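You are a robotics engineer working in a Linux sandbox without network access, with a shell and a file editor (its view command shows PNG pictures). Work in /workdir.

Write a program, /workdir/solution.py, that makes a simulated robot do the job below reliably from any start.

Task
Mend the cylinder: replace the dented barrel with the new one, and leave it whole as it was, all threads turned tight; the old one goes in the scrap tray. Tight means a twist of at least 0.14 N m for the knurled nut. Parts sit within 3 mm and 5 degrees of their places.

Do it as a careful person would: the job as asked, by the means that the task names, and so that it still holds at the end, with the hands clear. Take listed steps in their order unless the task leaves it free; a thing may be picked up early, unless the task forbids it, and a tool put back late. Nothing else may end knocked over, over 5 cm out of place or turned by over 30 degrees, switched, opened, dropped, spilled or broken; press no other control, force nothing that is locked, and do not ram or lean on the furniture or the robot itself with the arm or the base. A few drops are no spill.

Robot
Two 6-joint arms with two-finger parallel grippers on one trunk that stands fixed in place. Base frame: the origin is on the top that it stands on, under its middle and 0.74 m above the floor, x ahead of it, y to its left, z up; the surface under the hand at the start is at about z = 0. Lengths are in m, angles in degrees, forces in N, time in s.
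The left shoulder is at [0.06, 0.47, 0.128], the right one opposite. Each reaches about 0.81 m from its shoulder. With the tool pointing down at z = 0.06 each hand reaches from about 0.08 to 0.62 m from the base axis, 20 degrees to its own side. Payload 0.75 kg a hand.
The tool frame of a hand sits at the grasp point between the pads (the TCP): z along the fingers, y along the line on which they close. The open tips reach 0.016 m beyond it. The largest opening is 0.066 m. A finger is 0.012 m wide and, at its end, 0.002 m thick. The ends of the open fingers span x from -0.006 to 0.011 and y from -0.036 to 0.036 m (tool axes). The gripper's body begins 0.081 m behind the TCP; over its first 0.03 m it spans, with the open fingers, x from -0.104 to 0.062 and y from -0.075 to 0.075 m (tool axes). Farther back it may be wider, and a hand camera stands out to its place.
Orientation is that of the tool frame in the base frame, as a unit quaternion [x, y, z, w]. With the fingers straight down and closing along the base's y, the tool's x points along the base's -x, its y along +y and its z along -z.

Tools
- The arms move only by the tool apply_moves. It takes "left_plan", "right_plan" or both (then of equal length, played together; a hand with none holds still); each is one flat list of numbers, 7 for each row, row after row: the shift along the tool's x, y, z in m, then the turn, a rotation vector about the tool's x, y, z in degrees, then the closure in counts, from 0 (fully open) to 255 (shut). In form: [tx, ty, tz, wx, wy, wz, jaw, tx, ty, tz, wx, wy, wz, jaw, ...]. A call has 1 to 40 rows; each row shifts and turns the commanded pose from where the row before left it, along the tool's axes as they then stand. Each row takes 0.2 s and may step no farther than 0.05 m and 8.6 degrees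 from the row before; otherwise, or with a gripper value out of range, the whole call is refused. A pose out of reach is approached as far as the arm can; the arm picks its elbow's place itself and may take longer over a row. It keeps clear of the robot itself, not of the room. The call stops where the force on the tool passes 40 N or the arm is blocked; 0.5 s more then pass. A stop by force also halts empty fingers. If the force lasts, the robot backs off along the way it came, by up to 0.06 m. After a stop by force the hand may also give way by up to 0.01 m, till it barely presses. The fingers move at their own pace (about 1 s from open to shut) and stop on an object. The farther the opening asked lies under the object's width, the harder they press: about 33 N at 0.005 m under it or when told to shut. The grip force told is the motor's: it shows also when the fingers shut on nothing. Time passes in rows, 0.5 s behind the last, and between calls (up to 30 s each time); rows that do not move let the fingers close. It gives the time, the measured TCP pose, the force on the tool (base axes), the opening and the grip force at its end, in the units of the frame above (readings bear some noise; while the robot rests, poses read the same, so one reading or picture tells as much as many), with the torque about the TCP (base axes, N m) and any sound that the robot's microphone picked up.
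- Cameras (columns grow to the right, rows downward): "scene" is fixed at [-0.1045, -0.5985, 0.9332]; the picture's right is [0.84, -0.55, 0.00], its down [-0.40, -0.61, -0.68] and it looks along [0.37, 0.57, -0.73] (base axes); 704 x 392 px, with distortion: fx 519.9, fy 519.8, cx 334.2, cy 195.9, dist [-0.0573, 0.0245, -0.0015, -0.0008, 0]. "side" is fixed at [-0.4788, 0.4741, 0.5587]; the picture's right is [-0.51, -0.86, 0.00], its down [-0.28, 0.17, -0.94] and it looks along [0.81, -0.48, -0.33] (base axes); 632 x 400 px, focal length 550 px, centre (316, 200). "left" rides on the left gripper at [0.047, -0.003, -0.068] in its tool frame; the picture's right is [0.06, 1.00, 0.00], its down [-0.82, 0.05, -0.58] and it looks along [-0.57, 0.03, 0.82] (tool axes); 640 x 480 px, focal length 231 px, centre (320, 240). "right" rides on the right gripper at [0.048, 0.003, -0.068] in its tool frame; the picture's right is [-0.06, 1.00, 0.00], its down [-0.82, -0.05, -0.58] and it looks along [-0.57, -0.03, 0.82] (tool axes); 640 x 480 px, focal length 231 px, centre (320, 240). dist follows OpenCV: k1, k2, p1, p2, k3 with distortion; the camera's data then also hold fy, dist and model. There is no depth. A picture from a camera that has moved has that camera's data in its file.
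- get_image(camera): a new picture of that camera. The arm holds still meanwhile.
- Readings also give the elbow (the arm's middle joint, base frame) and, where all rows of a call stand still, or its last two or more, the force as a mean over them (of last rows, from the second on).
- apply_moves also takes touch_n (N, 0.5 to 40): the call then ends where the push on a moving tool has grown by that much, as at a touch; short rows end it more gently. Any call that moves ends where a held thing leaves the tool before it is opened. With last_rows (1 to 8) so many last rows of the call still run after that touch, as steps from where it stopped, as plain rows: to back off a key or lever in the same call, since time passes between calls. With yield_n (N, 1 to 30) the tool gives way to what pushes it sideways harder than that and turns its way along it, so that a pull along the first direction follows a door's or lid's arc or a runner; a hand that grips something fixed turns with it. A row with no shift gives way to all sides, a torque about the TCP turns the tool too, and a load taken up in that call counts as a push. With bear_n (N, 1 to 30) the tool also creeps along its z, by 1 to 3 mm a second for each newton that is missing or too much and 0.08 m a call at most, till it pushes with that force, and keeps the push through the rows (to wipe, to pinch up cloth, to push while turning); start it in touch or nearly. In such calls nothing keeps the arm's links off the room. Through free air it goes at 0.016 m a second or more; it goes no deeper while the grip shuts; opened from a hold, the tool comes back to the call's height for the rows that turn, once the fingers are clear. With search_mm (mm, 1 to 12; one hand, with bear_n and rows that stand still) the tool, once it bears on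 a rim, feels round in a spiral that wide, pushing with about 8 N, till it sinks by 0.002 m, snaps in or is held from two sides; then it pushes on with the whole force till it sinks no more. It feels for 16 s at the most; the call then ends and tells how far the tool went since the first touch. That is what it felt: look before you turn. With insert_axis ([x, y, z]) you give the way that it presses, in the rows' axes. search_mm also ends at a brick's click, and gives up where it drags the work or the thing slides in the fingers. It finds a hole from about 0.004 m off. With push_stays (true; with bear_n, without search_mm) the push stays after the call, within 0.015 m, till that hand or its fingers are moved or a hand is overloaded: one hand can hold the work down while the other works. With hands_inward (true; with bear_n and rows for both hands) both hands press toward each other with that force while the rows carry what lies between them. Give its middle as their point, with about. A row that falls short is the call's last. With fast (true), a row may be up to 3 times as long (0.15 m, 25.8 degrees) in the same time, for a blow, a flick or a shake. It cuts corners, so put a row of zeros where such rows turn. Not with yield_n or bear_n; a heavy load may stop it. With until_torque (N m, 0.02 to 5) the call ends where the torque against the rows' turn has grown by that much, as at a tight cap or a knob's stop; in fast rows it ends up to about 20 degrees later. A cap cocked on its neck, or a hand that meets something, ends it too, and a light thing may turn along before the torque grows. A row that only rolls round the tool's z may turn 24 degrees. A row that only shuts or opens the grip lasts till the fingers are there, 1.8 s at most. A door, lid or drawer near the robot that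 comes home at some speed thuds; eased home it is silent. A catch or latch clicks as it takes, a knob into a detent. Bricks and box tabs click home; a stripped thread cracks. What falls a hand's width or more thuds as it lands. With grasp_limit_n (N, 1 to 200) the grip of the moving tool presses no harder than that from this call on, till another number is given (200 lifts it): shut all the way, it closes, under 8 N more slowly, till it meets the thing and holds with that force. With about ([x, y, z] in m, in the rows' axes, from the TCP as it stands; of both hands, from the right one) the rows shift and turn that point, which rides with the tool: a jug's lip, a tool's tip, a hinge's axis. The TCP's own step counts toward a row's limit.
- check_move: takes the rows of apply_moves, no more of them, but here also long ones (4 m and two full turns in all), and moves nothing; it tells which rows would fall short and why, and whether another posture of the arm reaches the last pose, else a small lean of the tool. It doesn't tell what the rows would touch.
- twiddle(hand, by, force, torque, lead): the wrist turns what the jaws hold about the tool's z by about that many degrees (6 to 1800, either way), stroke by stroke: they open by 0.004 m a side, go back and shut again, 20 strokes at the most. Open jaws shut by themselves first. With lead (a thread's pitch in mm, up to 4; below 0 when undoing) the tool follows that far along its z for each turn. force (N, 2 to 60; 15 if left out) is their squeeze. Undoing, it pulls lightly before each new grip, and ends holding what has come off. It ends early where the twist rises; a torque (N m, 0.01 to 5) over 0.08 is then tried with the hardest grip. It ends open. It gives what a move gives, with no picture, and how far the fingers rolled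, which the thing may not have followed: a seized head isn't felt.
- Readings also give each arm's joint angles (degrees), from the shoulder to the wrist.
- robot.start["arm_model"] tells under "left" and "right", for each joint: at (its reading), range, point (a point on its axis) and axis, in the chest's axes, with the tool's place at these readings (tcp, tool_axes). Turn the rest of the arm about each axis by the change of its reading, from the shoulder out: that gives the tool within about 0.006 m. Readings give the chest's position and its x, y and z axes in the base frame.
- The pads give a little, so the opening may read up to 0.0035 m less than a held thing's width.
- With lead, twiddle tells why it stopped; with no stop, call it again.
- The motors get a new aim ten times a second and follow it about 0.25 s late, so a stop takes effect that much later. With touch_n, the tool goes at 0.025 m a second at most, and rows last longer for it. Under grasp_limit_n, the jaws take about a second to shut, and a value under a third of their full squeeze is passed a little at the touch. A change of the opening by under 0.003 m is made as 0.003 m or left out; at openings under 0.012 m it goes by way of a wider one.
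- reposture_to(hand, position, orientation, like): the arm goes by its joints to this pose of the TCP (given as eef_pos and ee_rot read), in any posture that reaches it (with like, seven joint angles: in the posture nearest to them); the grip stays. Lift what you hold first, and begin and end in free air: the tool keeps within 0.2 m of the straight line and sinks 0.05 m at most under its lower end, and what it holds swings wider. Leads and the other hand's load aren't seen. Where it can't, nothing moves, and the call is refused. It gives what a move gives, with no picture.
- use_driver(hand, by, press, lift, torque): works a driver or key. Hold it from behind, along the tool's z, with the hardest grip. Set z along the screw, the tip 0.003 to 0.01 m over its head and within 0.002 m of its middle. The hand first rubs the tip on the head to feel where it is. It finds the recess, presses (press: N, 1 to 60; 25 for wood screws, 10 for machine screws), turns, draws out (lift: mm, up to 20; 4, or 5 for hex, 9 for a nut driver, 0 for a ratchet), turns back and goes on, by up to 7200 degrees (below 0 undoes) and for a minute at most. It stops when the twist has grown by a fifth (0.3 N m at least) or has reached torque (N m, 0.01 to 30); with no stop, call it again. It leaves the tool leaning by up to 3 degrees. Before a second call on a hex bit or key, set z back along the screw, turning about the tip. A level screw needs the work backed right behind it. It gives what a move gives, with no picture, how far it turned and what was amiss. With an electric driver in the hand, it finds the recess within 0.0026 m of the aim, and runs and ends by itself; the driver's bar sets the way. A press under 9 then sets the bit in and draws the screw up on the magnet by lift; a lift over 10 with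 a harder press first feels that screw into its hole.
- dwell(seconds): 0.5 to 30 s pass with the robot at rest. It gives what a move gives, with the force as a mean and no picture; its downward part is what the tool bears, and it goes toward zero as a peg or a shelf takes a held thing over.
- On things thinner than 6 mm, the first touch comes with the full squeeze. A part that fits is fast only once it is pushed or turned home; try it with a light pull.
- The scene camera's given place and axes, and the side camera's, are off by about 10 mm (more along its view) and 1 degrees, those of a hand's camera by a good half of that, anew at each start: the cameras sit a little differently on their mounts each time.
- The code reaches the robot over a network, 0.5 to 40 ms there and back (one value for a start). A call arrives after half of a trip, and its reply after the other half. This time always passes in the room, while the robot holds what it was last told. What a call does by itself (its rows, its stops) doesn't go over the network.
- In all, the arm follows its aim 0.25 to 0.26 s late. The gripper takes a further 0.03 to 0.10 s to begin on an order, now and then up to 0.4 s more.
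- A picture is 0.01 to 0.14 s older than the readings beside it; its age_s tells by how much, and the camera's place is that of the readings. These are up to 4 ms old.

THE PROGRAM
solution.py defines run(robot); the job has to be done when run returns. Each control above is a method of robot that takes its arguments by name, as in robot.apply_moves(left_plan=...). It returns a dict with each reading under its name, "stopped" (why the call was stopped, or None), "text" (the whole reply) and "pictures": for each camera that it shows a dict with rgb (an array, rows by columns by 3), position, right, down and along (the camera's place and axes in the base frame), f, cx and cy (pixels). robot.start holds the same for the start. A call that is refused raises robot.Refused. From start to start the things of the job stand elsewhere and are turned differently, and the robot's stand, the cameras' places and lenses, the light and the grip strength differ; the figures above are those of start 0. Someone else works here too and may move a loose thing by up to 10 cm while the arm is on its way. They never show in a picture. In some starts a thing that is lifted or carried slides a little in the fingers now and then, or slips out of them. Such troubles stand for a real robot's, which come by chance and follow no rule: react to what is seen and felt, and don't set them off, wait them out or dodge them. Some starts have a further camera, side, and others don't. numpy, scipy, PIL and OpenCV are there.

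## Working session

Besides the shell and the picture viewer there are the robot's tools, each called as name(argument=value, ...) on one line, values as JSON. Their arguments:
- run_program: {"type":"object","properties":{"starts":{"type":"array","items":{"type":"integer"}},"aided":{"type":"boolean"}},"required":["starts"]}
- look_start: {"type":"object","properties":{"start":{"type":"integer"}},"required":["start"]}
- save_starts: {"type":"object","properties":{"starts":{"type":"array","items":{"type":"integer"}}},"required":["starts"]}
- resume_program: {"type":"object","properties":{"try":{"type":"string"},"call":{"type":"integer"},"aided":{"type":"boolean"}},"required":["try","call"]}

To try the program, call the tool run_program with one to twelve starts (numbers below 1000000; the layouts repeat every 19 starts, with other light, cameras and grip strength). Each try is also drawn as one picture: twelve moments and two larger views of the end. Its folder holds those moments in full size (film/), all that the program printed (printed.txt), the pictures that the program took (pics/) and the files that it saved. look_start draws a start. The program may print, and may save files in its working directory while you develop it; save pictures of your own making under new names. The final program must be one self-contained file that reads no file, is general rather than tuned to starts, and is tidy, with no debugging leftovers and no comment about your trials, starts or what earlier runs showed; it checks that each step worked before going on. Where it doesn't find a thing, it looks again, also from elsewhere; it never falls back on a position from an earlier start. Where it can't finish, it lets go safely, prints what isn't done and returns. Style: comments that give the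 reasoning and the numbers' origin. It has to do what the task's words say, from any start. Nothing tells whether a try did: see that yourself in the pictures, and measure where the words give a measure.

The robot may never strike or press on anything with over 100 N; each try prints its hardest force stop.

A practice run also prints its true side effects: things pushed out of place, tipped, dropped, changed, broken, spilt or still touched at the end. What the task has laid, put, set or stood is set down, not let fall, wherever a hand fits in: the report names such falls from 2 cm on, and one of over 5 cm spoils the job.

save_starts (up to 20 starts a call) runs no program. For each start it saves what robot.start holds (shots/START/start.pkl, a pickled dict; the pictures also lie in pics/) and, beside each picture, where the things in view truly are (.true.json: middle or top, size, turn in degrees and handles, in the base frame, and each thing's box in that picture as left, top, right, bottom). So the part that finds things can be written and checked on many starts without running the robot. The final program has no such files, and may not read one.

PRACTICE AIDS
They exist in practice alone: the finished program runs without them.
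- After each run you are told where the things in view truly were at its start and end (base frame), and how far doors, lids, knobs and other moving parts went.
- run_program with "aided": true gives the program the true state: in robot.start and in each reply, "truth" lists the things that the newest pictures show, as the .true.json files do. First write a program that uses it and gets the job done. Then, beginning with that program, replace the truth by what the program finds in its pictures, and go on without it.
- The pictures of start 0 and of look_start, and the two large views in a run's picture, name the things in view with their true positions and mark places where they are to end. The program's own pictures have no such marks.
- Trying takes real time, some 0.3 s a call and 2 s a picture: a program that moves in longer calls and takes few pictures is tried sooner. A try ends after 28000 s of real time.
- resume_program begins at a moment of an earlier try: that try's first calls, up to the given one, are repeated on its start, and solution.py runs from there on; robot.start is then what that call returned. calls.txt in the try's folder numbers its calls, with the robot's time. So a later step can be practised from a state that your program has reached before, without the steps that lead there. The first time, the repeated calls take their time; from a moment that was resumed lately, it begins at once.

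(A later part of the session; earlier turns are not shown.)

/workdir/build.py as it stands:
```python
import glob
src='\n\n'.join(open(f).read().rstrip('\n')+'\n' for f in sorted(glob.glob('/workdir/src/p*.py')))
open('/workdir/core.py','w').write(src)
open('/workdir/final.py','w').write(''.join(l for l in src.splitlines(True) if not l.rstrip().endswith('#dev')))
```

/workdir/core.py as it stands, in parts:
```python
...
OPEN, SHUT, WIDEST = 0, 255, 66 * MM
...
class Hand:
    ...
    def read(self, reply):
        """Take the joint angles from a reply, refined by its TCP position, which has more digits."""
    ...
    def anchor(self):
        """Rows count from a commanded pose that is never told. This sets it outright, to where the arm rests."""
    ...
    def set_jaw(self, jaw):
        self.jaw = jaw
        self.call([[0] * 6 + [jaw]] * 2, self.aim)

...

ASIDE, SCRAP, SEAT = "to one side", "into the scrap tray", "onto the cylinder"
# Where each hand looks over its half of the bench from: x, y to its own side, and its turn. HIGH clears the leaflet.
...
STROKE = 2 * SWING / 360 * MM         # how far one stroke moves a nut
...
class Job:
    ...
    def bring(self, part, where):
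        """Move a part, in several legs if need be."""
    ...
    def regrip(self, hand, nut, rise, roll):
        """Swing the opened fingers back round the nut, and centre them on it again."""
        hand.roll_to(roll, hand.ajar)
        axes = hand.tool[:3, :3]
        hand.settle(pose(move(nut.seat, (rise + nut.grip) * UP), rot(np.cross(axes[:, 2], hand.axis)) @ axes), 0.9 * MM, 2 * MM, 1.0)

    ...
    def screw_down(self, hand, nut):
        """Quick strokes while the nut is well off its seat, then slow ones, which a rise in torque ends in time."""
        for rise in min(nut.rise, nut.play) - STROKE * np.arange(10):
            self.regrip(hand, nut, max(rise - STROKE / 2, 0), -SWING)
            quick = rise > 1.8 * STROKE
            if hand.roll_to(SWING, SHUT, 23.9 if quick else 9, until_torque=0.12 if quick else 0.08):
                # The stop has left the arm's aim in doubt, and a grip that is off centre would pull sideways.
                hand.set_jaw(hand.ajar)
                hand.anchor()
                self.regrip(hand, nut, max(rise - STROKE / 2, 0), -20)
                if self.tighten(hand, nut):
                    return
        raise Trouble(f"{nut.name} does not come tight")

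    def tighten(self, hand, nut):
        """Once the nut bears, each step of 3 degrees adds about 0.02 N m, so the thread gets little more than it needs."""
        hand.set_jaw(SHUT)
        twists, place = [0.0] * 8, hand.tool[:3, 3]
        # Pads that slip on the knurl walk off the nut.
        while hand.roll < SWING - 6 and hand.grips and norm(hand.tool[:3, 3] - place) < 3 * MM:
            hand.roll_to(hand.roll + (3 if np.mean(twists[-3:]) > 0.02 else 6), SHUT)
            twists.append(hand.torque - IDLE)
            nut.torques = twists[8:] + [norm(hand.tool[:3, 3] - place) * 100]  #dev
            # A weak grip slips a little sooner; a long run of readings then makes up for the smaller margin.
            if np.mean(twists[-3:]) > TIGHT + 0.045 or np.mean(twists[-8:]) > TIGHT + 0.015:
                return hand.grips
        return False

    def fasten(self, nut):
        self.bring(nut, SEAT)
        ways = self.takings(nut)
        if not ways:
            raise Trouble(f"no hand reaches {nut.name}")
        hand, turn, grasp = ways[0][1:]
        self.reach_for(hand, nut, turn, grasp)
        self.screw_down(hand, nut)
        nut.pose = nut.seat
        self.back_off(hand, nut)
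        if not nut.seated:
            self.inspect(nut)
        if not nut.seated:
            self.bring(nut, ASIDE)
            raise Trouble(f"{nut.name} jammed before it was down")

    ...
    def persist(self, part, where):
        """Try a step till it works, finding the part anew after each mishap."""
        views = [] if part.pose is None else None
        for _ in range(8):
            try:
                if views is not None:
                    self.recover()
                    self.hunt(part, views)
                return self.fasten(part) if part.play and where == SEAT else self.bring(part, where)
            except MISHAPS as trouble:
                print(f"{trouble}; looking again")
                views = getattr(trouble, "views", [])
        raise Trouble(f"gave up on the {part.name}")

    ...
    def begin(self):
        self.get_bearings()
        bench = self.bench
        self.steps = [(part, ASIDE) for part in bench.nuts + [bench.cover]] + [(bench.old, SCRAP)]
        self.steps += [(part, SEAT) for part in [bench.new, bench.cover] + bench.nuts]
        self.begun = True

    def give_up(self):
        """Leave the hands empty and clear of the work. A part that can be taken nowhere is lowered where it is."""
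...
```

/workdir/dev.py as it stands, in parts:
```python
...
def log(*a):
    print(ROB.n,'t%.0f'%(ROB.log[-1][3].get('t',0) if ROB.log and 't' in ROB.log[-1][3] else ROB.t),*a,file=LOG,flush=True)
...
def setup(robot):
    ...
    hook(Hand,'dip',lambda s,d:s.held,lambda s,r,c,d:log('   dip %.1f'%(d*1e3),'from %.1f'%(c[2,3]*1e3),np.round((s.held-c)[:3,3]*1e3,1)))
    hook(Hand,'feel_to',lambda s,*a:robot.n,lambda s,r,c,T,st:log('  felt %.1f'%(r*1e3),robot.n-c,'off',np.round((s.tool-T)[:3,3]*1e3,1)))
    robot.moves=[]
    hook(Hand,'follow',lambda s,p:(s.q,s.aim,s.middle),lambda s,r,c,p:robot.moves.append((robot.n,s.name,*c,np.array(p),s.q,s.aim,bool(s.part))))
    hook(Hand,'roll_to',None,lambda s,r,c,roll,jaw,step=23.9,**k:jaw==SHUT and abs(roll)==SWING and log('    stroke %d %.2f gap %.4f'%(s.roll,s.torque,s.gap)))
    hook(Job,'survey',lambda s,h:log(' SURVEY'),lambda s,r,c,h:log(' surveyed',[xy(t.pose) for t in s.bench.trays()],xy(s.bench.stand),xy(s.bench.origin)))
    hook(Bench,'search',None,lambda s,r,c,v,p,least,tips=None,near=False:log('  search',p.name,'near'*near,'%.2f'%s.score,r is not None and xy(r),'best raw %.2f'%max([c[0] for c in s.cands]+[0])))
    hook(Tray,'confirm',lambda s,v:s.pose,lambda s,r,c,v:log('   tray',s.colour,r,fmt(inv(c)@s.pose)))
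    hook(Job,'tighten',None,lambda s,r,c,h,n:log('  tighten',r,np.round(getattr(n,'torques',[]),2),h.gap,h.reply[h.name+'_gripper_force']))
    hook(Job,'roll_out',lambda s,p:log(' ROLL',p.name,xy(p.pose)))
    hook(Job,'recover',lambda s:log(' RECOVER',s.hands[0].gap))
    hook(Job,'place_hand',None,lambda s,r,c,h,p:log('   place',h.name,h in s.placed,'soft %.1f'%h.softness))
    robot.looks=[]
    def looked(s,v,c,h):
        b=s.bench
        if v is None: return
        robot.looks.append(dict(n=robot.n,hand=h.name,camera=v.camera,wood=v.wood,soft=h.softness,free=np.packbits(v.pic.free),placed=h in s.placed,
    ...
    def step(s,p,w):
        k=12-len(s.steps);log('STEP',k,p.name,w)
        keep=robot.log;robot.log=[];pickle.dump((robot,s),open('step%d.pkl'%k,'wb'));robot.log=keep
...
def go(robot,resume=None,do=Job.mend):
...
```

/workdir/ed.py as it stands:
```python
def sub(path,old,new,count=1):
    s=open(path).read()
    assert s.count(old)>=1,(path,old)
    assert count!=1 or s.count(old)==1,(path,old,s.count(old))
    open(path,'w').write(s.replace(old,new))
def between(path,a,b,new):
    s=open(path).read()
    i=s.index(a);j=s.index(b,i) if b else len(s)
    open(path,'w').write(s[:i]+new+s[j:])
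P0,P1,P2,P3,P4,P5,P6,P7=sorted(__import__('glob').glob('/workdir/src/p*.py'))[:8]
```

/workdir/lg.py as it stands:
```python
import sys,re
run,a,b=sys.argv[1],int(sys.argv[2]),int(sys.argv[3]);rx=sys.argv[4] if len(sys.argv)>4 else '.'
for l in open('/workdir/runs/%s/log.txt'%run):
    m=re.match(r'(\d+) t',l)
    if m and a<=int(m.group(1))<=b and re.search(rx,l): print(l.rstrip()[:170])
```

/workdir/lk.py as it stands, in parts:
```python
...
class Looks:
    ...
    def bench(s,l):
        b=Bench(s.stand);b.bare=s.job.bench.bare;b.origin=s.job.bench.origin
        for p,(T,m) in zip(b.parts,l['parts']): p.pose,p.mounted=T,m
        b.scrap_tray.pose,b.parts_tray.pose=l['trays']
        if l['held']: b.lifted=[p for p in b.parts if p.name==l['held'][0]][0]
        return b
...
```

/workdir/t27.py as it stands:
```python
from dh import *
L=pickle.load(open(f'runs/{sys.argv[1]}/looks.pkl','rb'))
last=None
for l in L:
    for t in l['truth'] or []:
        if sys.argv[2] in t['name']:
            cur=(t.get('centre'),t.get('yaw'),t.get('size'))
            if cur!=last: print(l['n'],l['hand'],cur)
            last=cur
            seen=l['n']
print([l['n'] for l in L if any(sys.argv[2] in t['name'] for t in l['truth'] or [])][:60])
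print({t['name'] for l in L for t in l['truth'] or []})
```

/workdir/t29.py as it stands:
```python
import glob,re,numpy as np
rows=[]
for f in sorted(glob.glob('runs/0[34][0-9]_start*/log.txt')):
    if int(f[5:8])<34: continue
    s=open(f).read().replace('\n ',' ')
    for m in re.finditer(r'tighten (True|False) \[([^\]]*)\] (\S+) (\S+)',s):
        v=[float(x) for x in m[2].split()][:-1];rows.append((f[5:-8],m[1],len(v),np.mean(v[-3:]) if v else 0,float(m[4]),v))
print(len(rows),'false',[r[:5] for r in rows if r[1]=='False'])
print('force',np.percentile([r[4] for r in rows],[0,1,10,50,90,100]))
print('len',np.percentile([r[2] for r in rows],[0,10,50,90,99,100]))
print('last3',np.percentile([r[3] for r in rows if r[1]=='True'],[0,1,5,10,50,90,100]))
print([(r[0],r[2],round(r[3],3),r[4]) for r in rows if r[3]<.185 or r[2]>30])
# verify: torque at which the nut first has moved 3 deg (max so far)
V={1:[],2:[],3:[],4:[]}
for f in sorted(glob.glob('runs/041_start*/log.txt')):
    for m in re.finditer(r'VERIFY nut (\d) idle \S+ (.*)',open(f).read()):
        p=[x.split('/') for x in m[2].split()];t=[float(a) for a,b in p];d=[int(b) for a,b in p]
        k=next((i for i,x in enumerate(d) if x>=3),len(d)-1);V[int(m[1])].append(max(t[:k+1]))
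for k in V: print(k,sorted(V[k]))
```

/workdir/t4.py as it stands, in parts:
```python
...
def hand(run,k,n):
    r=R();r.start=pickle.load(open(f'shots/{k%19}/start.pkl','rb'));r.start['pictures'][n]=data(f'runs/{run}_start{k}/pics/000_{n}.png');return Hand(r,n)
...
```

```bash
cd /workdir; cat > /tmp/e.py <<'E'
from ed import *
sub(P7,'ASIDE, SCRAP, SEAT = "to one side", "into the scrap tray", "onto the cylinder"','ASIDE, SCRAP, SEAT, AGAIN = "to one side", "into the scrap tray", "onto the cylinder", "tightened once more"')
sub(P7,'''                hand.anchor()
                self.regrip(hand, nut, max(rise - STROKE / 2, 0), -20)
                if self.tighten(hand, nut):
                    return''','''                hand.anchor()
                if self.tighten(hand, nut, max(rise - STROKE / 2, 0)):
                    return''')
sub(P7,'''    def tighten(self, hand, nut):
        """Once the nut bears, each step of 3 degrees adds about 0.02 N m, so the thread gets little more than it needs."""
        hand.set_jaw(SHUT)''','''    def tighten(self, hand, nut, rise):
        """Once the nut bears, each step of 3 degrees adds about 0.02 N m, so the thread gets little more than it needs."""
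        self.regrip(hand, nut, rise, -20)
        hand.set_jaw(SHUT)''')
sub(P7,'''    def fasten(self, nut):
        self.bring(nut, SEAT)''','''    def fasten(self, nut, again):
        self.bring(nut, SEAT)''')
sub(P7,'''        self.screw_down(hand, nut)
        nut.pose = nut.seat''','''        if not (again and self.tighten(hand, nut, 0)):
            self.screw_down(hand, nut)
        nut.pose = nut.seat''')
sub(P7,"return self.fasten(part) if part.play and where == SEAT else self.bring(part, where)","return self.fasten(part, where == AGAIN) if part.play and where != ASIDE else self.bring(part, where)")
sub(P7,'''        self.steps += [(part, SEAT) for part in [bench.new, bench.cover] + bench.nuts]
''','''        self.steps += [(part, SEAT) for part in [bench.new, bench.cover] + bench.nuts]
        # The later nuts press the cover down and so take some load off the earlier ones.
        self.steps += [(nut, AGAIN) for nut in bench.nuts]
''')
sub('dev.py',"lambda s,r,c,h,n:log('  tighten'","lambda s,r,c,h,n,z:log('  tighten'")
sub('dev.py',"k=12-len(s.steps)","k=16-len(s.steps)")
E
python3 /tmp/e.py; python3 build.py; grep -n "tighten\|steps" fake.py; sed -n 1,60p fake.py
cat > solution.py <<'E'
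import sys; sys.path.insert(0,'/workdir')
import dev
def run(robot):
    dev.go(robot,do=dev.mend_verify)
E
```

```text
"""kinematic stand-in for the robot, to catch slips in the motion logic; vision is bypassed"""
from dh import *
import dev,core,sys
class Fake:
    class Refused(Exception): pass
    def __init__(s,job):
        s.job=job;s.H={h.name:h for h in job.hands};s.q={h.name:h.aim.copy() for h in job.hands};s.gap={n:.0659 for n in s.H};s.t=0;s.start={};s.turn=0
    def reply(s,stopped=None,tq=0):
        r=dict(t=s.t,stopped=stopped,text='')
        for n,h in s.H.items():
            T=h.forward(s.q[n])[0];a=np.zeros(7);a[h.live]=np.degrees(s.q[n])
            r.update({n+'_finger_gap':s.gap[n],n+'_joint angles':a,n+'_eef_pos':T[:3,3],n+'_ee_rot':Rotation.from_matrix(T[:3,:3]).as_quat(),n+'_moment':-T[:3,2]*tq,n+'_gripper_force':33,n+'_force':[0,0,0]})
        return r
    def apply_moves(s,**k):
        n='left' if 'left_plan' in k else 'right';h=s.H[n];rows=np.array(k[n+'_plan']).reshape(-1,7);assert len(rows)<=40
        for row in rows:
            assert norm(row[:3])<=.05 and (norm(row[3:6])<=8.6 or (norm(row[:5])==0 and abs(row[5])<=24)) and 0<=row[6]<=255,row
            s.q[n]=h.inverse(h.forward(s.q[n])[0]@twist(np.r_[row[:3],np.radians(row[3:6])]),s.q[n],s.q[n][:,None]+[-1,1])[0];s.t+=.2
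            s.gap[n]=h.grasp.width-.001 if row[6]==255 else .066*(1-row[6]/243)
        s.t+=.5
        return s.reply('torque grew' if k.get('until_torque',1)<.1 else None,.3)
    def reposture_to(s,**k): s.q[k['hand']]=np.radians(np.array(k['like'])[s.H[k['hand']].live]);return s.reply()
def blind():
    core.SLACK[:]=0
    Job.look=lambda s,h:None
    def confirm(s,p,v): p.score=1;p.seen_at(p.pose);return True
    Job.review=lambda s:None;Job.confirm=confirm;Tray.confirm=lambda s,v:True
def load_job(path):
    spy,job=pickle.load(open(path,'rb'));b=job.bench
    migrate(job)
    for h in job.hands: h.middle=np.zeros(6);h.aim=h.q.copy()
    spy._r=Fake(job);spy.Refused=Fake.Refused;spy.log=[]
    return spy,job
if __name__=='__main__':
    blind();os.makedirs('/tmp/fk',exist_ok=True)
    spy,job=load_job(sys.argv[1]);os.chdir('/tmp/fk');dev.setup(spy);job.mend();print('done',spy.n,spy._r.t)
```

run_program(starts=[142,143,144,145,146,147,148,149,150,155,157,158], aided=true)

```text
start 142: the program ran to its end; ended at 1497 s after 950 calls; force stops 0; side effects: none; picture: runs/042_start142/film.png
truly, at the start (base frame, m): new barrel middle [0.322, 0.047, 0.035], turned -112.0 degrees; end cover middle [0.235, 0.125, 0.149], turned -90.0 degrees; knurled nut middle [0.212, 0.148, 0.17], turned -90.0 degrees; knurled nut middle [0.258, 0.148, 0.17], turned -90.0 degrees; knurled nut middle [0.212, 0.102, 0.17], turned -90.0 degrees; knurled nut middle [0.258, 0.102, 0.17], turned -90.0 degrees; dented barrel middle [0.235, 0.125, 0.105], turned -90.0 degrees; scrap tray top [0.162, -0.163, 0.004], turned -82.0 degrees; leaflet middle [0.504, 0.21, 0.133], turned -88.0 degrees; blue parts tray middle [0.255, 0.445, 0.008], turned -90.0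 degrees
truly, at the end (base frame, m): new barrel middle [0.235, 0.125, 0.105], turned -124.0 degrees; end cover middle [0.235, 0.124, 0.148], turned -90.0 degrees; knurled nut middle [0.212, 0.148, 0.17], turned 23.0 degrees; knurled nut middle [0.258, 0.148, 0.17], turned 24.0 degrees; knurled nut middle [0.212, 0.102, 0.17], turned -20.0 degrees; knurled nut middle [0.258, 0.102, 0.17], turned 27.0 degrees; dented barrel middle [0.162, -0.165, 0.039], turned -22.0 degrees; scrap tray top [0.162, -0.163, 0.004], turned -82.0 degrees; leaflet middle [0.504, 0.21, 0.133], turned -88.0 degrees; scrap tray middle [0.162, -0.163, 0.018], turned -82.0 degrees; blue parts tray middle [0.255, 0.445, 0.008], turned -90.0 degrees

start 143: the program ran to its end; ended at 1622 s after 1071 calls; force stops 0; side effects: none; picture: runs/042_start143/film.png
truly, at the start (base frame, m): new barrel middle [0.327, 0.123, 0.035], turned -169.0 degrees; end cover middle [0.235, 0.025, 0.149], turned -90.0 degrees; knurled nut middle [0.212, 0.048, 0.17], turned -90.0 degrees; knurled nut middle [0.258, 0.048, 0.17], turned -90.0 degrees; knurled nut middle [0.212, 0.002, 0.17], turned -90.0 degrees; knurled nut middle [0.258, 0.002, 0.17], turned -90.0 degrees; dented barrel middle [0.235, 0.025, 0.105], turned -90.0 degrees; scrap tray top [0.154, -0.158, 0.004], turned -110.0 degrees; scrap tray middle [0.154, -0.158, 0.018], turned -110.0 degrees; blue parts tray middle [0.255, 0.345, 0.008], turned -90.0 degrees; leaflet middle [0.589, 0.135, 0.133], turned -91.0 degrees
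truly, at the end (base frame, m): new barrel middle [0.235, 0.025, 0.105], turned -153.0 degrees; end cover middle [0.235, 0.025, 0.148], turned -90.0 degrees; knurled nut middle [0.212, 0.048, 0.17], turned 24.0 degrees; knurled nut middle [0.258, 0.048, 0.17], turned 23.0 degrees; knurled nut middle [0.212, 0.002, 0.17], turned 12.0 degrees; knurled nut middle [0.258, 0.002, 0.17], turned 19.0 degrees; dented barrel middle [0.158, -0.158, 0.039], turned -110.0 degrees; scrap tray top [0.154, -0.158, 0.004], turned -110.0 degrees; scrap tray middle [0.154, -0.158, 0.018], turned -110.0 degrees; leaflet middle [0.589, 0.135, 0.133], turned -91.0 degrees; blue parts tray middle [0.256, 0.344, 0.008], turned -90.0 degrees
354 the new barrel is not where it was; looking again

start 144: the program ran to its end; ended at 1622 s after 1094 calls; force stops 0; side effects: none; picture: runs/042_start144/film.png
truly, at the start (base frame, m): new barrel middle [0.33, 0.116, 0.035], turned -7.0 degrees; end cover middle [0.235, 0.025, 0.149], turned -90.0 degrees; knurled nut middle [0.212, 0.048, 0.17], turned -90.0 degrees; knurled nut middle [0.258, 0.048, 0.17], turned -90.0 degrees; knurled nut middle [0.212, 0.002, 0.17], turned -90.0 degrees; knurled nut middle [0.258, 0.002, 0.17], turned -90.0 degrees; dented barrel middle [0.235, 0.025, 0.105], turned -90.0 degrees; scrap tray top [0.275, -0.236, 0.004], turned -59.0 degrees; scrap tray middle [0.275, -0.236, 0.018], turned -59.0 degrees; leaflet middle [0.556, 0.068, 0.133], turned -89.0 degrees; blue parts tray middle [0.255, 0.345, 0.008], turned -90.0 degrees
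truly, at the end (base frame, m): new barrel middle [0.235, 0.025, 0.105], turned -28.0 degrees; end cover middle [0.235, 0.025, 0.148], turned -90.0 degrees; knurled nut middle [0.212, 0.048, 0.17], turned 29.0 degrees; knurled nut middle [0.258, 0.048, 0.17], turned 12.0 degrees; knurled nut middle [0.212, 0.002, 0.17], turned -23.0 degrees; knurled nut middle [0.258, 0.002, 0.17], turned -22.0 degrees; dented barrel middle [0.278, -0.235, 0.039], turned -128.0 degrees; scrap tray top [0.275, -0.236, 0.004], turned -59.0 degrees; scrap tray middle [0.275, -0.236, 0.018], turned -59.0 degrees; leaflet middle [0.556, 0.068, 0.133], turned -89.0 degrees; blue parts tray middle [0.259, 0.343, 0.008], turned -90.0 degrees

start 145: the program ran to its end; ended at 1547 s after 1025 calls; force stops 0; side effects: none; picture: runs/042_start145/film.png
truly, at the start (base frame, m): new barrel middle [0.333, 0.11, 0.035], turned -66.0 degrees; end cover middle [0.235, 0.125, 0.149], turned -90.0 degrees; knurled nut middle [0.212, 0.148, 0.17], turned -90.0 degrees; knurled nut middle [0.258, 0.148, 0.17], turned -90.0 degrees; knurled nut middle [0.212, 0.102, 0.17], turned -90.0 degrees; knurled nut middle [0.258, 0.102, 0.17], turned -90.0 degrees; dented barrel middle [0.235, 0.125, 0.105], turned -90.0 degrees; scrap tray top [0.225, -0.17, 0.004], turned -97.0 degrees; blue parts tray middle [0.255, 0.445, 0.008], turned -90.0 degrees; leaflet middle [0.552, 0.024, 0.133], turned -80.0 degrees; scrap tray middle [0.225, -0.17, 0.018], turned -97.0 degrees
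truly, at the end (base frame, m): new barrel middle [0.235, 0.125, 0.105], turned -123.0 degrees; end cover middle [0.236, 0.125, 0.148], turned -90.0 degrees; knurled nut middle [0.212, 0.148, 0.17], turned -4.0 degrees; knurled nut middle [0.258, 0.148, 0.17], turned -23.0 degrees; knurled nut middle [0.212, 0.102, 0.17], turned 23.0 degrees; knurled nut middle [0.258, 0.102, 0.17], turned 51.0 degrees; dented barrel middle [0.226, -0.173, 0.039], turned -76.0 degrees; scrap tray top [0.225, -0.17, 0.004], turned -97.0 degrees; leaflet middle [0.552, 0.024, 0.133], turned -80.0 degrees; scrap tray middle [0.225, -0.17, 0.018], turned -97.0 degrees; blue parts tray middle [0.255, 0.445, 0.008], turned -90.0 degrees

start 146: the program ran to its end; ended at 1476 s after 948 calls; force stops 0; side effects: none; picture: runs/042_start146/film.png
truly, at the start (base frame, m): new barrel middle [0.089, 0.168, 0.035], turned 77.0 degrees; end cover middle [0.235, 0.075, 0.149], turned -90.0 degrees; knurled nut middle [0.212, 0.098, 0.17], turned -90.0 degrees; knurled nut middle [0.258, 0.098, 0.17], turned -90.0 degrees; knurled nut middle [0.212, 0.052, 0.17], turned -90.0 degrees; knurled nut middle [0.258, 0.052, 0.17], turned -90.0 degrees; dented barrel middle [0.235, 0.075, 0.105], turned -90.0 degrees; scrap tray top [0.136, -0.129, 0.004], turned -90.0 degrees; leaflet middle [0.516, 0.134, 0.133], turned -89.0 degrees; blue parts tray middle [0.255, 0.395, 0.008], turned -90.0 degrees
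truly, at the end (base frame, m): new barrel middle [0.235, 0.075, 0.105], turned 109.0 degrees; end cover middle [0.235, 0.075, 0.148], turned -90.0 degrees; knurled nut middle [0.212, 0.098, 0.17], turned 37.0 degrees; knurled nut middle [0.258, 0.098, 0.17], turned 38.0 degrees; knurled nut middle [0.212, 0.052, 0.17], turned 20.0 degrees; knurled nut middle [0.258, 0.052, 0.17], turned 32.0 degrees; dented barrel middle [0.135, -0.13, 0.039], turned -113.0 degrees; scrap tray top [0.136, -0.129, 0.004], turned -90.0 degrees; leaflet middle [0.516, 0.134, 0.133], turned -89.0 degrees; scrap tray middle [0.136, -0.129, 0.018], turned -90.0 degrees; blue parts tray middle [0.255, 0.395, 0.008], turned -90.0 degrees
353 the end cover is not where it was; looking again

start 147: the program ran to its end; ended at 1525 s after 1005 calls; force stops 0; side effects: none; picture: runs/042_start147/film.png
truly, at the start (base frame, m): new barrel middle [0.097, 0.154, 0.035], turned -128.0 degrees; end cover middle [0.235, 0.125, 0.149], turned -90.0 degrees; knurled nut middle [0.212, 0.148, 0.17], turned -90.0 degrees; knurled nut middle [0.258, 0.148, 0.17], turned -90.0 degrees; knurled nut middle [0.212, 0.102, 0.17], turned -90.0 degrees; knurled nut middle [0.258, 0.102, 0.17], turned -90.0 degrees; dented barrel middle [0.235, 0.125, 0.105], turned -90.0 degrees; scrap tray top [0.163, -0.111, 0.004], turned -89.0 degrees; blue parts tray middle [0.255, 0.445, 0.008], turned -90.0 degrees; leaflet middle [0.505, 0.07, 0.133], turned -88.0 degrees
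truly, at the end (base frame, m): new barrel middle [0.235, 0.125, 0.105], turned -72.0 degrees; end cover middle [0.235, 0.125, 0.148], turned -90.0 degrees; knurled nut middle [0.212, 0.148, 0.17], turned 26.0 degrees; knurled nut middle [0.258, 0.148, 0.17], turned 32.0 degrees; knurled nut middle [0.212, 0.102, 0.17], turned 19.0 degrees; knurled nut middle [0.258, 0.102, 0.17], turned 28.0 degrees; dented barrel middle [0.161, -0.112, 0.039], turned -113.0 degrees; scrap tray top [0.163, -0.111, 0.004], turned -89.0 degrees; leaflet middle [0.505, 0.07, 0.133], turned -88.0 degrees; scrap tray middle [0.163, -0.111, 0.018], turned -89.0 degrees; blue parts tray middle [0.256, 0.445, 0.008], turned -90.0 degrees

start 148: the program ran to its end; ended at 1569 s after 1018 calls; force stops 0; side effects: none; picture: runs/042_start148/film.png
truly, at the start (base frame, m): new barrel middle [0.299, -0.003, 0.035], turned -100.0 degrees; end cover middle [0.165, 0.075, 0.149], turned 90.0 degrees; knurled nut middle [0.188, 0.052, 0.17], turned 90.0 degrees; knurled nut middle [0.142, 0.052, 0.17], turned 90.0 degrees; knurled nut middle [0.188, 0.098, 0.17], turned 90.0 degrees; knurled nut middle [0.142, 0.098, 0.17], turned 90.0 degrees; dented barrel middle [0.165, 0.075, 0.105], turned 90.0 degrees; scrap tray top [0.265, 0.226, 0.004], turned 126.0 degrees; scrap tray middle [0.265, 0.226, 0.018], turned 126.0 degrees; blue parts tray middle [0.145, -0.245, 0.008], turned 90.0 degrees
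truly, at the end (base frame, m): new barrel middle [0.165, 0.075, 0.105], turned -127.0 degrees; end cover middle [0.165, 0.075, 0.148], turned 90.0 degrees; knurled nut middle [0.188, 0.052, 0.17], turned -97.0 degrees; knurled nut middle [0.142, 0.052, 0.17], turned -128.0 degrees; knurled nut middle [0.188, 0.098, 0.17], turned -173.0 degrees; knurled nut middle [0.142, 0.098, 0.17], turned -142.0 degrees; dented barrel middle [0.263, 0.226, 0.039], turned 129.0 degrees; scrap tray top [0.266, 0.225, 0.004], turned 126.0 degrees; scrap tray middle [0.266, 0.225, 0.018], turned 126.0 degrees; blue parts tray middle [0.145, -0.245, 0.008], turned 90.0 degrees; leaflet middle [-0.181, 0.11, 0.133], turned 89.0 degrees
377 the end cover is not where it was; looking again

start 149: the program ran to its end; ended at 1457 s after 950 calls; force stops 0; side effects: none; picture: runs/042_start149/film.png
truly, at the start (base frame, m): new barrel middle [0.277, 0.306, 0.035], turned -84.0 degrees; end cover middle [0.235, 0.125, 0.149], turned -90.0 degrees; knurled nut middle [0.212, 0.148, 0.17], turned -90.0 degrees; knurled nut middle [0.258, 0.148, 0.17], turned -90.0 degrees; knurled nut middle [0.212, 0.102, 0.17], turned -90.0 degrees; knurled nut middle [0.258, 0.102, 0.17], turned -90.0 degrees; dented barrel middle [0.235, 0.125, 0.105], turned -90.0 degrees; scrap tray top [0.162, -0.131, 0.004], turned -104.0 degrees; blue parts tray middle [0.255, 0.445, 0.008], turned -90.0 degrees
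truly, at the end (base frame, m): new barrel middle [0.235, 0.125, 0.105], turned -138.0 degrees; end cover middle [0.236, 0.125, 0.148], turned -90.0 degrees; knurled nut middle [0.212, 0.148, 0.17], turned 24.0 degrees; knurled nut middle [0.258, 0.148, 0.17], turned 21.0 degrees; knurled nut middle [0.212, 0.102, 0.17], turned -54.0 degrees; knurled nut middle [0.258, 0.102, 0.17], turned 25.0 degrees; dented barrel middle [0.166, -0.136, 0.039], turned -101.0 degrees; scrap tray top [0.162, -0.131, 0.004], turned -104.0 degrees; scrap tray middle [0.162, -0.131, 0.018], turned -104.0 degrees; leaflet middle [0.558, 0.046, 0.133], turned -100.0 degrees; blue parts tray middle [0.256, 0.445, 0.008], turned -90.0 degrees

start 150: the program ran to its end; ended at 1619 s after 1054 calls; force stops 0; side effects: none; picture: runs/042_start150/film.png
truly, at the start (base frame, m): new barrel middle [0.222, 0.113, 0.035], turned 136.0 degrees; end cover middle [0.185, -0.025, 0.149], turned -90.0 degrees; knurled nut middle [0.162, -0.002, 0.17], turned -90.0 degrees; knurled nut middle [0.208, -0.002, 0.17], turned -90.0 degrees; knurled nut middle [0.162, -0.048, 0.17], turned -90.0 degrees; knurled nut middle [0.208, -0.048, 0.17], turned -90.0 degrees; dented barrel middle [0.185, -0.025, 0.105], turned -90.0 degrees; scrap tray top [0.185, -0.199, 0.004], turned -102.0 degrees; leaflet middle [0.464, 0.043, 0.133], turned -108.0 degrees; scrap tray middle [0.185, -0.199, 0.018], turned -102.0 degrees; blue parts tray middle [0.205, 0.295, 0.008], turned -90.0 degrees
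truly, at the end (base frame, m): new barrel middle [0.185, -0.025, 0.105], turned 106.0 degrees; end cover middle [0.185, -0.026, 0.148], turned -90.0 degrees; knurled nut middle [0.162, -0.002, 0.17], turned 13.0 degrees; knurled nut middle [0.208, -0.002, 0.17], turned 33.0 degrees; knurled nut middle [0.162, -0.048, 0.17], turned 88.0 degrees; knurled nut middle [0.208, -0.048, 0.17], turned 64.0 degrees; dented barrel middle [0.184, -0.199, 0.039], turned -114.0 degrees; scrap tray top [0.185, -0.199, 0.004], turned -102.0 degrees; scrap tray middle [0.185, -0.199, 0.018], turned -102.0 degrees; leaflet middle [0.464, 0.043, 0.133], turned -108.0 degrees; blue parts tray middle [0.205, 0.295, 0.008], turned -90.0 degrees

start 155: the program ran to its end; ended at 1539 s after 987 calls; force stops 0; side effects: none; picture: runs/042_start155/film.png
truly, at the start (base frame, m): new barrel middle [0.149, 0.111, 0.035], turned -29.0 degrees; end cover middle [0.235, 0.125, 0.149], turned -90.0 degrees; knurled nut middle [0.212, 0.148, 0.17], turned -90.0 degrees; knurled nut middle [0.258, 0.148, 0.17], turned -90.0 degrees; knurled nut middle [0.212, 0.102, 0.17], turned -90.0 degrees; knurled nut middle [0.258, 0.102, 0.17], turned -90.0 degrees; dented barrel middle [0.235, 0.125, 0.105], turned -90.0 degrees; scrap tray top [0.237, -0.172, 0.004], turned -123.0 degrees; leaflet middle [0.524, 0.049, 0.133], turned -82.0 degrees; blue parts tray middle [0.255, 0.445, 0.008], turned -90.0 degrees; scrap tray middle [0.237, -0.172, 0.018], turned -123.0 degrees
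truly, at the end (base frame, m): new barrel middle [0.235, 0.125, 0.105], turned 29.0 degrees; end cover middle [0.235, 0.125, 0.148], turned -90.0 degrees; knurled nut middle [0.212, 0.148, 0.17], turned 11.0 degrees; knurled nut middle [0.258, 0.148, 0.17], turned 21.0 degrees; knurled nut middle [0.212, 0.102, 0.17], turned 44.0 degrees; knurled nut middle [0.258, 0.102, 0.17], turned 31.0 degrees; dented barrel middle [0.238, -0.176, 0.039], turned 15.0 degrees; scrap tray top [0.237, -0.172, 0.004], turned -123.0 degrees; leaflet middle [0.524, 0.049, 0.133], turned -82.0 degrees; scrap tray middle [0.237, -0.172, 0.018], turned -123.0 degrees; blue parts tray middle [0.255, 0.445, 0.008], turned -90.0 degrees
391 the end cover is not where it was; looking again

start 157: the program ran to its end; ended at 1542 s after 1033 calls; force stops 0; side effects: none; picture: runs/042_start157/film.png
truly, at the start (base frame, m): new barrel middle [0.374, 0.068, 0.035], turned 3.0 degrees; end cover middle [0.235, 0.125, 0.149], turned -90.0 degrees; knurled nut middle [0.212, 0.148, 0.17], turned -90.0 degrees; knurled nut middle [0.258, 0.148, 0.17], turned -90.0 degrees; knurled nut middle [0.212, 0.102, 0.17], turned -90.0 degrees; knurled nut middle [0.258, 0.102, 0.17], turned -90.0 degrees; dented barrel middle [0.235, 0.125, 0.105], turned -90.0 degrees; scrap tray top [0.139, -0.159, 0.004], turned -87.0 degrees; leaflet middle [0.587, 0.13, 0.133], turned -91.0 degrees; blue parts tray middle [0.255, 0.445, 0.008], turned -90.0 degrees
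truly, at the end (base frame, m): new barrel middle [0.235, 0.125, 0.105], turned -36.0 degrees; end cover middle [0.235, 0.125, 0.148], turned -90.0 degrees; knurled nut middle [0.212, 0.148, 0.17], turned -31.0 degrees; knurled nut middle [0.258, 0.148, 0.17], turned 26.0 degrees; knurled nut middle [0.212, 0.102, 0.17], turned 33.0 degrees; knurled nut middle [0.258, 0.102, 0.17], turned -9.0 degrees; dented barrel middle [0.139, -0.161, 0.039], turned -30.0 degrees; scrap tray top [0.139, -0.159, 0.004], turned -87.0 degrees; leaflet middle [0.587, 0.13, 0.133], turned -91.0 degrees; scrap tray middle [0.139, -0.159, 0.018], turned -87.0 degrees; blue parts tray middle [0.255, 0.445, 0.008], turned -90.0 degrees
248 stopped in row 6 (left hand): the held thing left the tool; the commanded pose is now the measured one; looking again

start 158: the program ran to its end; ended at 1562 s after 1045 calls; force stops 0; side effects: none; picture: runs/042_start158/film.png
truly, at the start (base frame, m): new barrel middle [0.045, 0.178, 0.035], turned -60.0 degrees; end cover middle [0.235, 0.125, 0.149], turned -90.0 degrees; knurled nut middle [0.212, 0.148, 0.17], turned -90.0 degrees; knurled nut middle [0.258, 0.148, 0.17], turned -90.0 degrees; knurled nut middle [0.212, 0.102, 0.17], turned -90.0 degrees; knurled nut middle [0.258, 0.102, 0.17], turned -90.0 degrees; dented barrel middle [0.235, 0.125, 0.105], turned -90.0 degrees; scrap tray top [0.174, -0.162, 0.004], turned -94.0 degrees; blue parts tray middle [0.255, 0.445, 0.008], turned -90.0 degrees; leaflet middle [0.503, 0.181, 0.133], turned -107.0 degrees
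truly, at the end (base frame, m): new barrel middle [0.235, 0.125, 0.105], turned -71.0 degrees; end cover middle [0.235, 0.125, 0.148], turned -90.0 degrees; knurled nut middle [0.212, 0.148, 0.17], turned 32.0 degrees; knurled nut middle [0.258, 0.148, 0.17], turned 73.0 degrees; knurled nut middle [0.212, 0.102, 0.17], turned 18.0 degrees; knurled nut middle [0.258, 0.102, 0.17], turned 22.0 degrees; dented barrel middle [0.173, -0.165, 0.039], turned -103.0 degrees; scrap tray top [0.174, -0.162, 0.004], turned -94.0 degrees; leaflet middle [0.503, 0.181, 0.133], turned -107.0 degrees; scrap tray middle [0.174, -0.162, 0.018], turned -94.0 degrees; blue parts tray middle [0.255, 0.445, 0.008], turned -90.0 degrees
506 the nut 2 is not where it was; looking again
```

```bash
cd /workdir; sed -i "s/runs\/041_start\*/runs\/042_start*/; s/<34: continue/<42: continue/" t29.py; python3 t29.py; grep -h "SOUND" runs/042*/log.txt | cut -c1-150 | head; for s in 144 143 150; do python3 - <<E
import re
s=open('runs/042_start$s/log.txt').read().replace('\n ',' ')
for m in re.finditer(r'tighten (True|False) \[([^\]]*)\]',s): print($s,m[1],' '.join(x.replace('0.','.') for x in m[2].split()))
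E
done; python3 t27.py 042_start144 blue | head -5
```

```text
97 false [('042_start150', 'False', 18, np.float64(0.15333333333333335), 31.9)]
force [31.5   31.596 32.4   33.    33.4   33.8  ]
len [ 2.    3.    7.   18.4  25.16 29.  ]
last3 [0.18666667 0.18666667 0.18666667 0.19       0.20666667 0.24333333
 0.29      ]
[('042_start150', 18, np.float64(0.153), 31.9)]
1 [0.11, 0.31, 0.34, 0.34, 0.34, 0.36, 0.37, 0.37, 0.38, 0.38, 0.39, 0.41]
2 [0.32, 0.32, 0.33, 0.34, 0.36, 0.36, 0.37, 0.38, 0.38, 0.39, 0.4, 0.4]
3 [0.31, 0.31, 0.32, 0.32, 0.32, 0.36, 0.36, 0.38, 0.39, 0.42, 0.42, 0.42]
4 [0.3, 0.32, 0.32, 0.33, 0.33, 0.33, 0.34, 0.35, 0.38, 0.38, 0.42, 0.42]
144 True .1 .07 .07 .17 .15 .16 .18 .15 .16 .09 .03 -. .09 .13 .2 .24 .08
144 True -. -. -.02 .03 -.01 .02 .01 -.01 -.02 .01 .01 .05 .01 .07 .09 .1 .09 .09 .13 .13 .17 .19 .21 .04
144 True .06 .07 .08 .13 .19 .17 .19 .22 .07
144 True .07 .1 .12 .2 .26 .04
144 True .09 .05 .02 .13 .15 .26 .25 .15
144 True -. .16 .16 .22 .26 .08
144 True .17 .17 .09 .09 .01 .04 .16 .26 .27 .07
144 True .09 .01 .02 .11 .15 .21 .25 .07
143 True .04 .04 .11 .09 .09 -.02 .09 .1 .16 .18 .2 .2 .16
143 True -.01 -. -.01 . .03 .03 .06 .04 .06 .03 .04 .08 .04 .1 .12 .07 .04 -.1 .11 .15 .2 .2 .27 .15
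143 True .08 .07 .01 .06 .08 .15 .19 .26 .04
143 True .07 .11 .08 .1 .1 .03 .03 .15 .14 .21 .25 .08
143 True .09 .19 .26 .23 .12
143 True .22 .22 .21 .07
143 True .19 .14 .16 .12 .05 .04 .03 .13 .26 .21 .14
143 True .2 .21 .23 .04
150 True .09 .08 .13 .15 .2 .19 .2 .06
150 False -.02 .05 -. .05 .05 .05 .04 .07 .09 .01 -.01 .04 .06 .11 .1 .13 .19 .14 .31
150 True .2 .23 .23 .01
150 True .08 .18 .19 .12 .12 .11 .06 .05 .09 .16 .2 .22 .11
150 True .08 .12 .15 .2 .15 .13 .11 .02 .05 .1 .2 .17 .18 .26 .11
150 True .13 .1 .06 .05 .1 .14 .21 .2 .23 .08
150 True .08 .16 .18 .19 .21 .08
150 True .23 .19 .2 .04
150 True .09 .13 .19 .3 .03
7 right ([0.255, 0.345, 0.008], -90.0, [0.17, 0.15, 0.016])
94 left ([0.256, 0.345, 0.008], -90.0, [0.17, 0.15, 0.016])
153 left ([0.258, 0.344, 0.008], -90.0, [0.17, 0.15, 0.016])
216 left ([0.259, 0.343, 0.008], -90.0, [0.17, 0.15, 0.016])
[7, 9, 11, 13, 15, 18, 20, 22, 24, 26, 30, 77, 81, 83, 94, 98, 137, 140, 142, 153, 157, 200, 203, 205, 216, 220, 263, 266, 268, 279, 283, 285, 299, 302, 304, 316, 321, 323, 336, 339, 341, 352, 356, 358, 368, 371, 374, 387, 400, 405, 407, 416, 419, 422, 427, 432, 435, 451, 456, 458]
```

```bash
cd /workdir; grep -E "VERIFY nut 1" runs/042*/log.txt | cut -c10-190
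```

```text
start142/log.txt:804 t1381 VERIFY nut 1 idle 0.010 0.11/1 0.06/4
start143/log.txt:913 t1488 VERIFY nut 1 idle 0.005 0.25/0 0.19/1 0.16/1 0.18/1 0.09/1 0.10/1 0.23/1 0.33/1 0.39/2 0.39/2 0.37/3 0.33/3 0.31/3 0.15/3 0.21/4
start144/log.txt:951 t1499 VERIFY nut 1 idle 0.031 0.31/0 0.34/0 0.31/1 0.26/1 0.14/1 0.21/1 0.26/1 0.29/2 0.33/2 0.17/2 0.24/2 0.26/2 0.12/2 0.22/2 0.14/2 0.17/2
start145/log.txt:874 t1429 VERIFY nut 1 idle 0.025 0.27/0 0.23/0 0.21/0 0.16/0 0.13/0 0.11/0 0.18/0 0.30/1 0.37/1 0.38/1 0.38/2 0.32/2 0.32/2 0.20/3 0.17/3 0.28/3
start146/log.txt:829 t1378 VERIFY nut 1 idle 0.019 0.30/1 0.33/1 0.27/1 0.20/1 0.16/1 0.17/1 0.11/1 0.13/1 0.21/1 0.32/2 0.38/2 0.35/2 0.37/3 0.31/3 0.25/3 0.21/3
start147/log.txt:880 t1424 VERIFY nut 1 idle 0.021 0.33/0 0.23/0 0.25/0 0.22/0 0.16/0 0.13/0 0.12/0 0.24/0 0.28/1 0.33/1 0.36/1 0.33/1 0.33/2 0.19/2 0.14/2 0.15/2
start148/log.txt:885 t1465 VERIFY nut 1 idle 0.027 0.20/0 0.09/0 0.18/0 0.17/0 0.27/1 0.29/1 0.29/1 0.31/2 0.30/2 0.10/2 0.17/2 0.15/2 0.17/3 0.26/3 0.18/3 0.21/3
start149/log.txt:820 t1352 VERIFY nut 1 idle 0.004 0.22/0 0.32/0 0.34/1 0.34/1 0.33/2 0.37/2 0.23/2 0.15/3 0.22/3 0.21/3 0.17/3 0.18/3 0.21/3 0.27/4
start150/log.txt:910 t1506 VERIFY nut 1 idle 0.001 0.15/0 0.11/0 0.16/0 0.25/0 0.31/0 0.29/1 0.28/1 0.28/1 0.24/1 0.22/1 0.18/1 0.11/1 0.16/2 0.22/2 0.26/2 0.37/2
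start155/log.txt:860 t1436 VERIFY nut 1 idle 0.023 0.32/1 0.34/1 0.29/1 0.30/2 0.23/2 0.22/2 0.16/2 0.10/2 0.16/2 0.25/2 0.30/3 0.37/3 0.34/3 0.37/4
start157/log.txt:881 t1426 VERIFY nut 1 idle 0.027 0.05/0 0.25/0 0.26/1 0.37/1 0.41/2 0.34/2 0.33/3 0.14/3 0.16/3 0.18/3 0.28/4
start158/log.txt:903 t1448 VERIFY nut 1 idle 0.013 0.34/1 0.34/1 0.32/1 0.17/1 0.18/1 0.17/2 0.22/2 0.28/2 0.30/2 0.07/2 0.24/3 0.16/3 -0.01/3 0.15/3 0.22/3 0.19/3
```

```bash
cd /workdir; python3 lg.py 042_start142 435 520 | cut -c1-220 | grep -vE "locate|hold"; echo ...; python3 lg.py 042_start142 690 830 | cut -c1-220 | grep -vE "locate"; cat t25.py
```

```text
437 t749     stroke 168 0.09 gap 0.0206
439 t758     stroke 168 0.03 gap 0.0204
441 t774     stroke 168 0.05 gap 0.0202
443 t789     stroke 168 0.01 gap 0.0204
445 t804   TWIST left {'until_torque': 0.08} roll 80 Mz -0.06
445 t804     stroke 79 -0.06 gap 0.0204
463 t825   tighten True [0.06 0.06 0.1  0.04 0.1  0.12 0.09 0.04 0.05 0.13 0.1  0.16 0.18 0.23 0.03] 0.0204 33.4
466 t828    confirm nut 1 True 0.96 [0.0 0.0 0.0|0.0 0.0 0.0] True rise 0.0
466 t828 STEP 9 nut 2 onto the cylinder
466 t828  TAKE nut 2 left turn 303 tilt 0  (0.320 0.471 0.0050 53)
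469 t834    confirm nut 2 True 0.92 [-0.6 0.5 -0.3|-0.0 -0.0 -0.0] False (0.319 0.471 0.0047 53)
471 t836    confirm nut 2 True 0.92 [-0.1 0.1 0.2|0.0 0.0 0.0] False (0.319 0.471 0.0049 53)
475 t840   felt 0.0 4 off [0.3 0.4 0. ]
478 t844  taken 0.0209 33.0
478 t844  PUT nut 2 onto the cylinder
482 t851   felt 0.0 1 off [ 0.4 -1.3  0. ]
486 t854    dip 8.0 from 173.5 [-0.1 -0.3 -7.7]
486 t854   threaded True 5 [-0.5 -0.1 5.8|0.1 1.2 0.0]
489 t857    confirm nut 2 True 0.89 [0.0 0.0 -1.0|0.0 0.0 0.0] True rise 4.8
491 t858    confirm nut 2 True 0.91 [0.0 0.0 0.7|0.0 0.0 0.0] True rise 5.5
496 t864   felt 0.0 5 off [ 0.1 -1.  -0.5]
499 t872     stroke 168 0.04 gap 0.0204
501 t881     stroke 168 0.03 gap 0.0204
503 t889     stroke 168 0.03 gap 0.0204
505 t898     stroke 168 0.05 gap 0.0209
508 t908     stroke 168 0.03 gap 0.0209
511 t922     stroke 168 0.02 gap 0.0206
513 t935   TWIST left {'until_torque': 0.08} roll 2 Mz -0.08
513 t935     stroke 1 -0.08 gap 0.0204
...
692 t1239   tighten True [0.13 0.14 0.14 0.11 0.01 0.04 0.01 0.16 0.23 0.23 0.03] 0.0204 32.7
695 t1242    confirm nut 4 True 0.92 [0.0 0.0 0.0|0.0 0.0 0.0] True rise 0.0
695 t1242 STEP 12 nut 1 tightened once more
699 t1246    confirm nut 1 True 0.95 [0.0 0.0 0.0|0.0 0.0 0.0] True rise 0.0
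704 t1252   felt 0.0 5 off [ 0.2  0.1 -0.2]
712 t1261   tighten True [0.06 0.05 0.1  0.21 0.24 0.28 0.12] 0.0204 32.7
715 t1264    confirm nut 1 True 0.90 [0.0 0.0 0.0|0.0 0.0 0.0] True rise 0.0
715 t1264 STEP 13 nut 2 tightened once more
719 t1267    confirm nut 2 True 0.87 [0.0 0.0 0.0|0.0 0.0 0.0] True rise 0.0
725 t1274   felt 0.0 5 off [ 0.2 -0.2 -0.8]
730 t1280   tighten True [0.22 0.28 0.24 0.05] 0.0204 33.0
733 t1282    confirm nut 2 True 0.89 [0.0 0.0 0.0|0.0 0.0 0.0] True rise 0.0
733 t1282 STEP 14 nut 3 tightened once more
737 t1286    confirm nut 3 True 0.91 [0.0 0.0 0.0|0.0 0.0 0.0] True rise 0.0
741 t1291   felt 0.0 4 off [ 0.1 -0.3 -0.8]
748 t1299   tighten True [0.24 0.23 0.2  0.05] 0.0206 33.0
751 t1302    confirm nut 3 True 0.87 [0.0 0.0 0.0|0.0 0.0 0.0] True rise 0.0
751 t1302 STEP 15 nut 4 tightened once more
755 t1306    confirm nut 4 True 0.94 [0.0 0.0 0.0|0.0 0.0 0.0] True rise 0.0
761 t1312   felt 1.9 6 off [0.8 0.1 1.9]
767 t1319   tighten True [0.25 0.27 0.23 0.11] 0.0204 33.0
770 t1322    confirm nut 4 True 0.90 [0.0 0.0 0.0|0.0 0.0 0.0] True rise 0.0
770 t1322  SURVEY
782 t1353  surveyed ['(0.154 -0.159 0.0000 -87)', '(-0.120 -0.470 0.0000 -6)'] (0.247 0.123 0.0000 -3) (0.004 0.014 0.0000 -2)
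782 t1353 STEP 16 dented barrel into the scrap tray
783 t1357 MENDED
786 t1364    confirm nut 1 True 0.88 [0.0 0.0 0.0|0.0 0.0 0.0] True rise 0.0
792 t1370   felt 0.0 5 off [ 0.2  0.2 -0.2]
804 t1381 VERIFY nut 1 idle 0.010 0.11/1 0.06/4
807 t1384    confirm nut 1 True 0.90 [0.0 0.0 0.0|0.0 0.0 0.0] True rise 0.0
811 t1388    confirm nut 2 True 0.86 [0.0 0.0 0.2|0.0 0.0 0.0] True rise 0.2
816 t1394   felt 0.0 5 off [ 0.3 -0.3 -0.4]
import pickle,sys,re,numpy as np
from scipy.spatial.transform import Rotation as R
run,k,a,b=sys.argv[1],int(sys.argv[2])-1,int(sys.argv[3]),int(sys.argv[4])
L=pickle.load(open(f'runs/{run}/calls.pkl','rb'))
c=np.array([t for n,_,_,r in L for t in r.get('truth') or [] if t['name']=='end cover'][0]['centre'])
C=[(-23,-23),(23,23),(-23,23),(23,-23)]
side='left'
for n,kind,arg,r in L:
    for s in('left','right'):
        if s+'_plan' in arg: side=s
    if a<=n<=b:
        y=[(t['yaw'],t['centre']) for t in r.get('truth') or [] if t['name']=='knurled nut' and np.hypot(*(np.array(t['centre'])-c)[:2]-np.array(C[k])*1e-3)<.004]
        if side+'_moment' in r and kind!='get_image':
            z=R.from_quat(r[side+'_ee_rot']).as_matrix()[:,2];p=np.array(arg.get(side+'_plan',[0]*7)).reshape(-1,7)
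            print(n,'t%.1f'%r['t'],kind[:5],'roll cmd %.1f jaw %d'%(p[:,5].sum(),p[-1,6]),'q6 %.1f'%r[side+'_joint angles'][-1],'tq %.2f'%(-z@r[side+'_moment']),'gap',r[side+'_finger_gap'],'F',r[side+'_force'],r[side+'_eef_pos'],y)
        else: print(n,kind,y)
```

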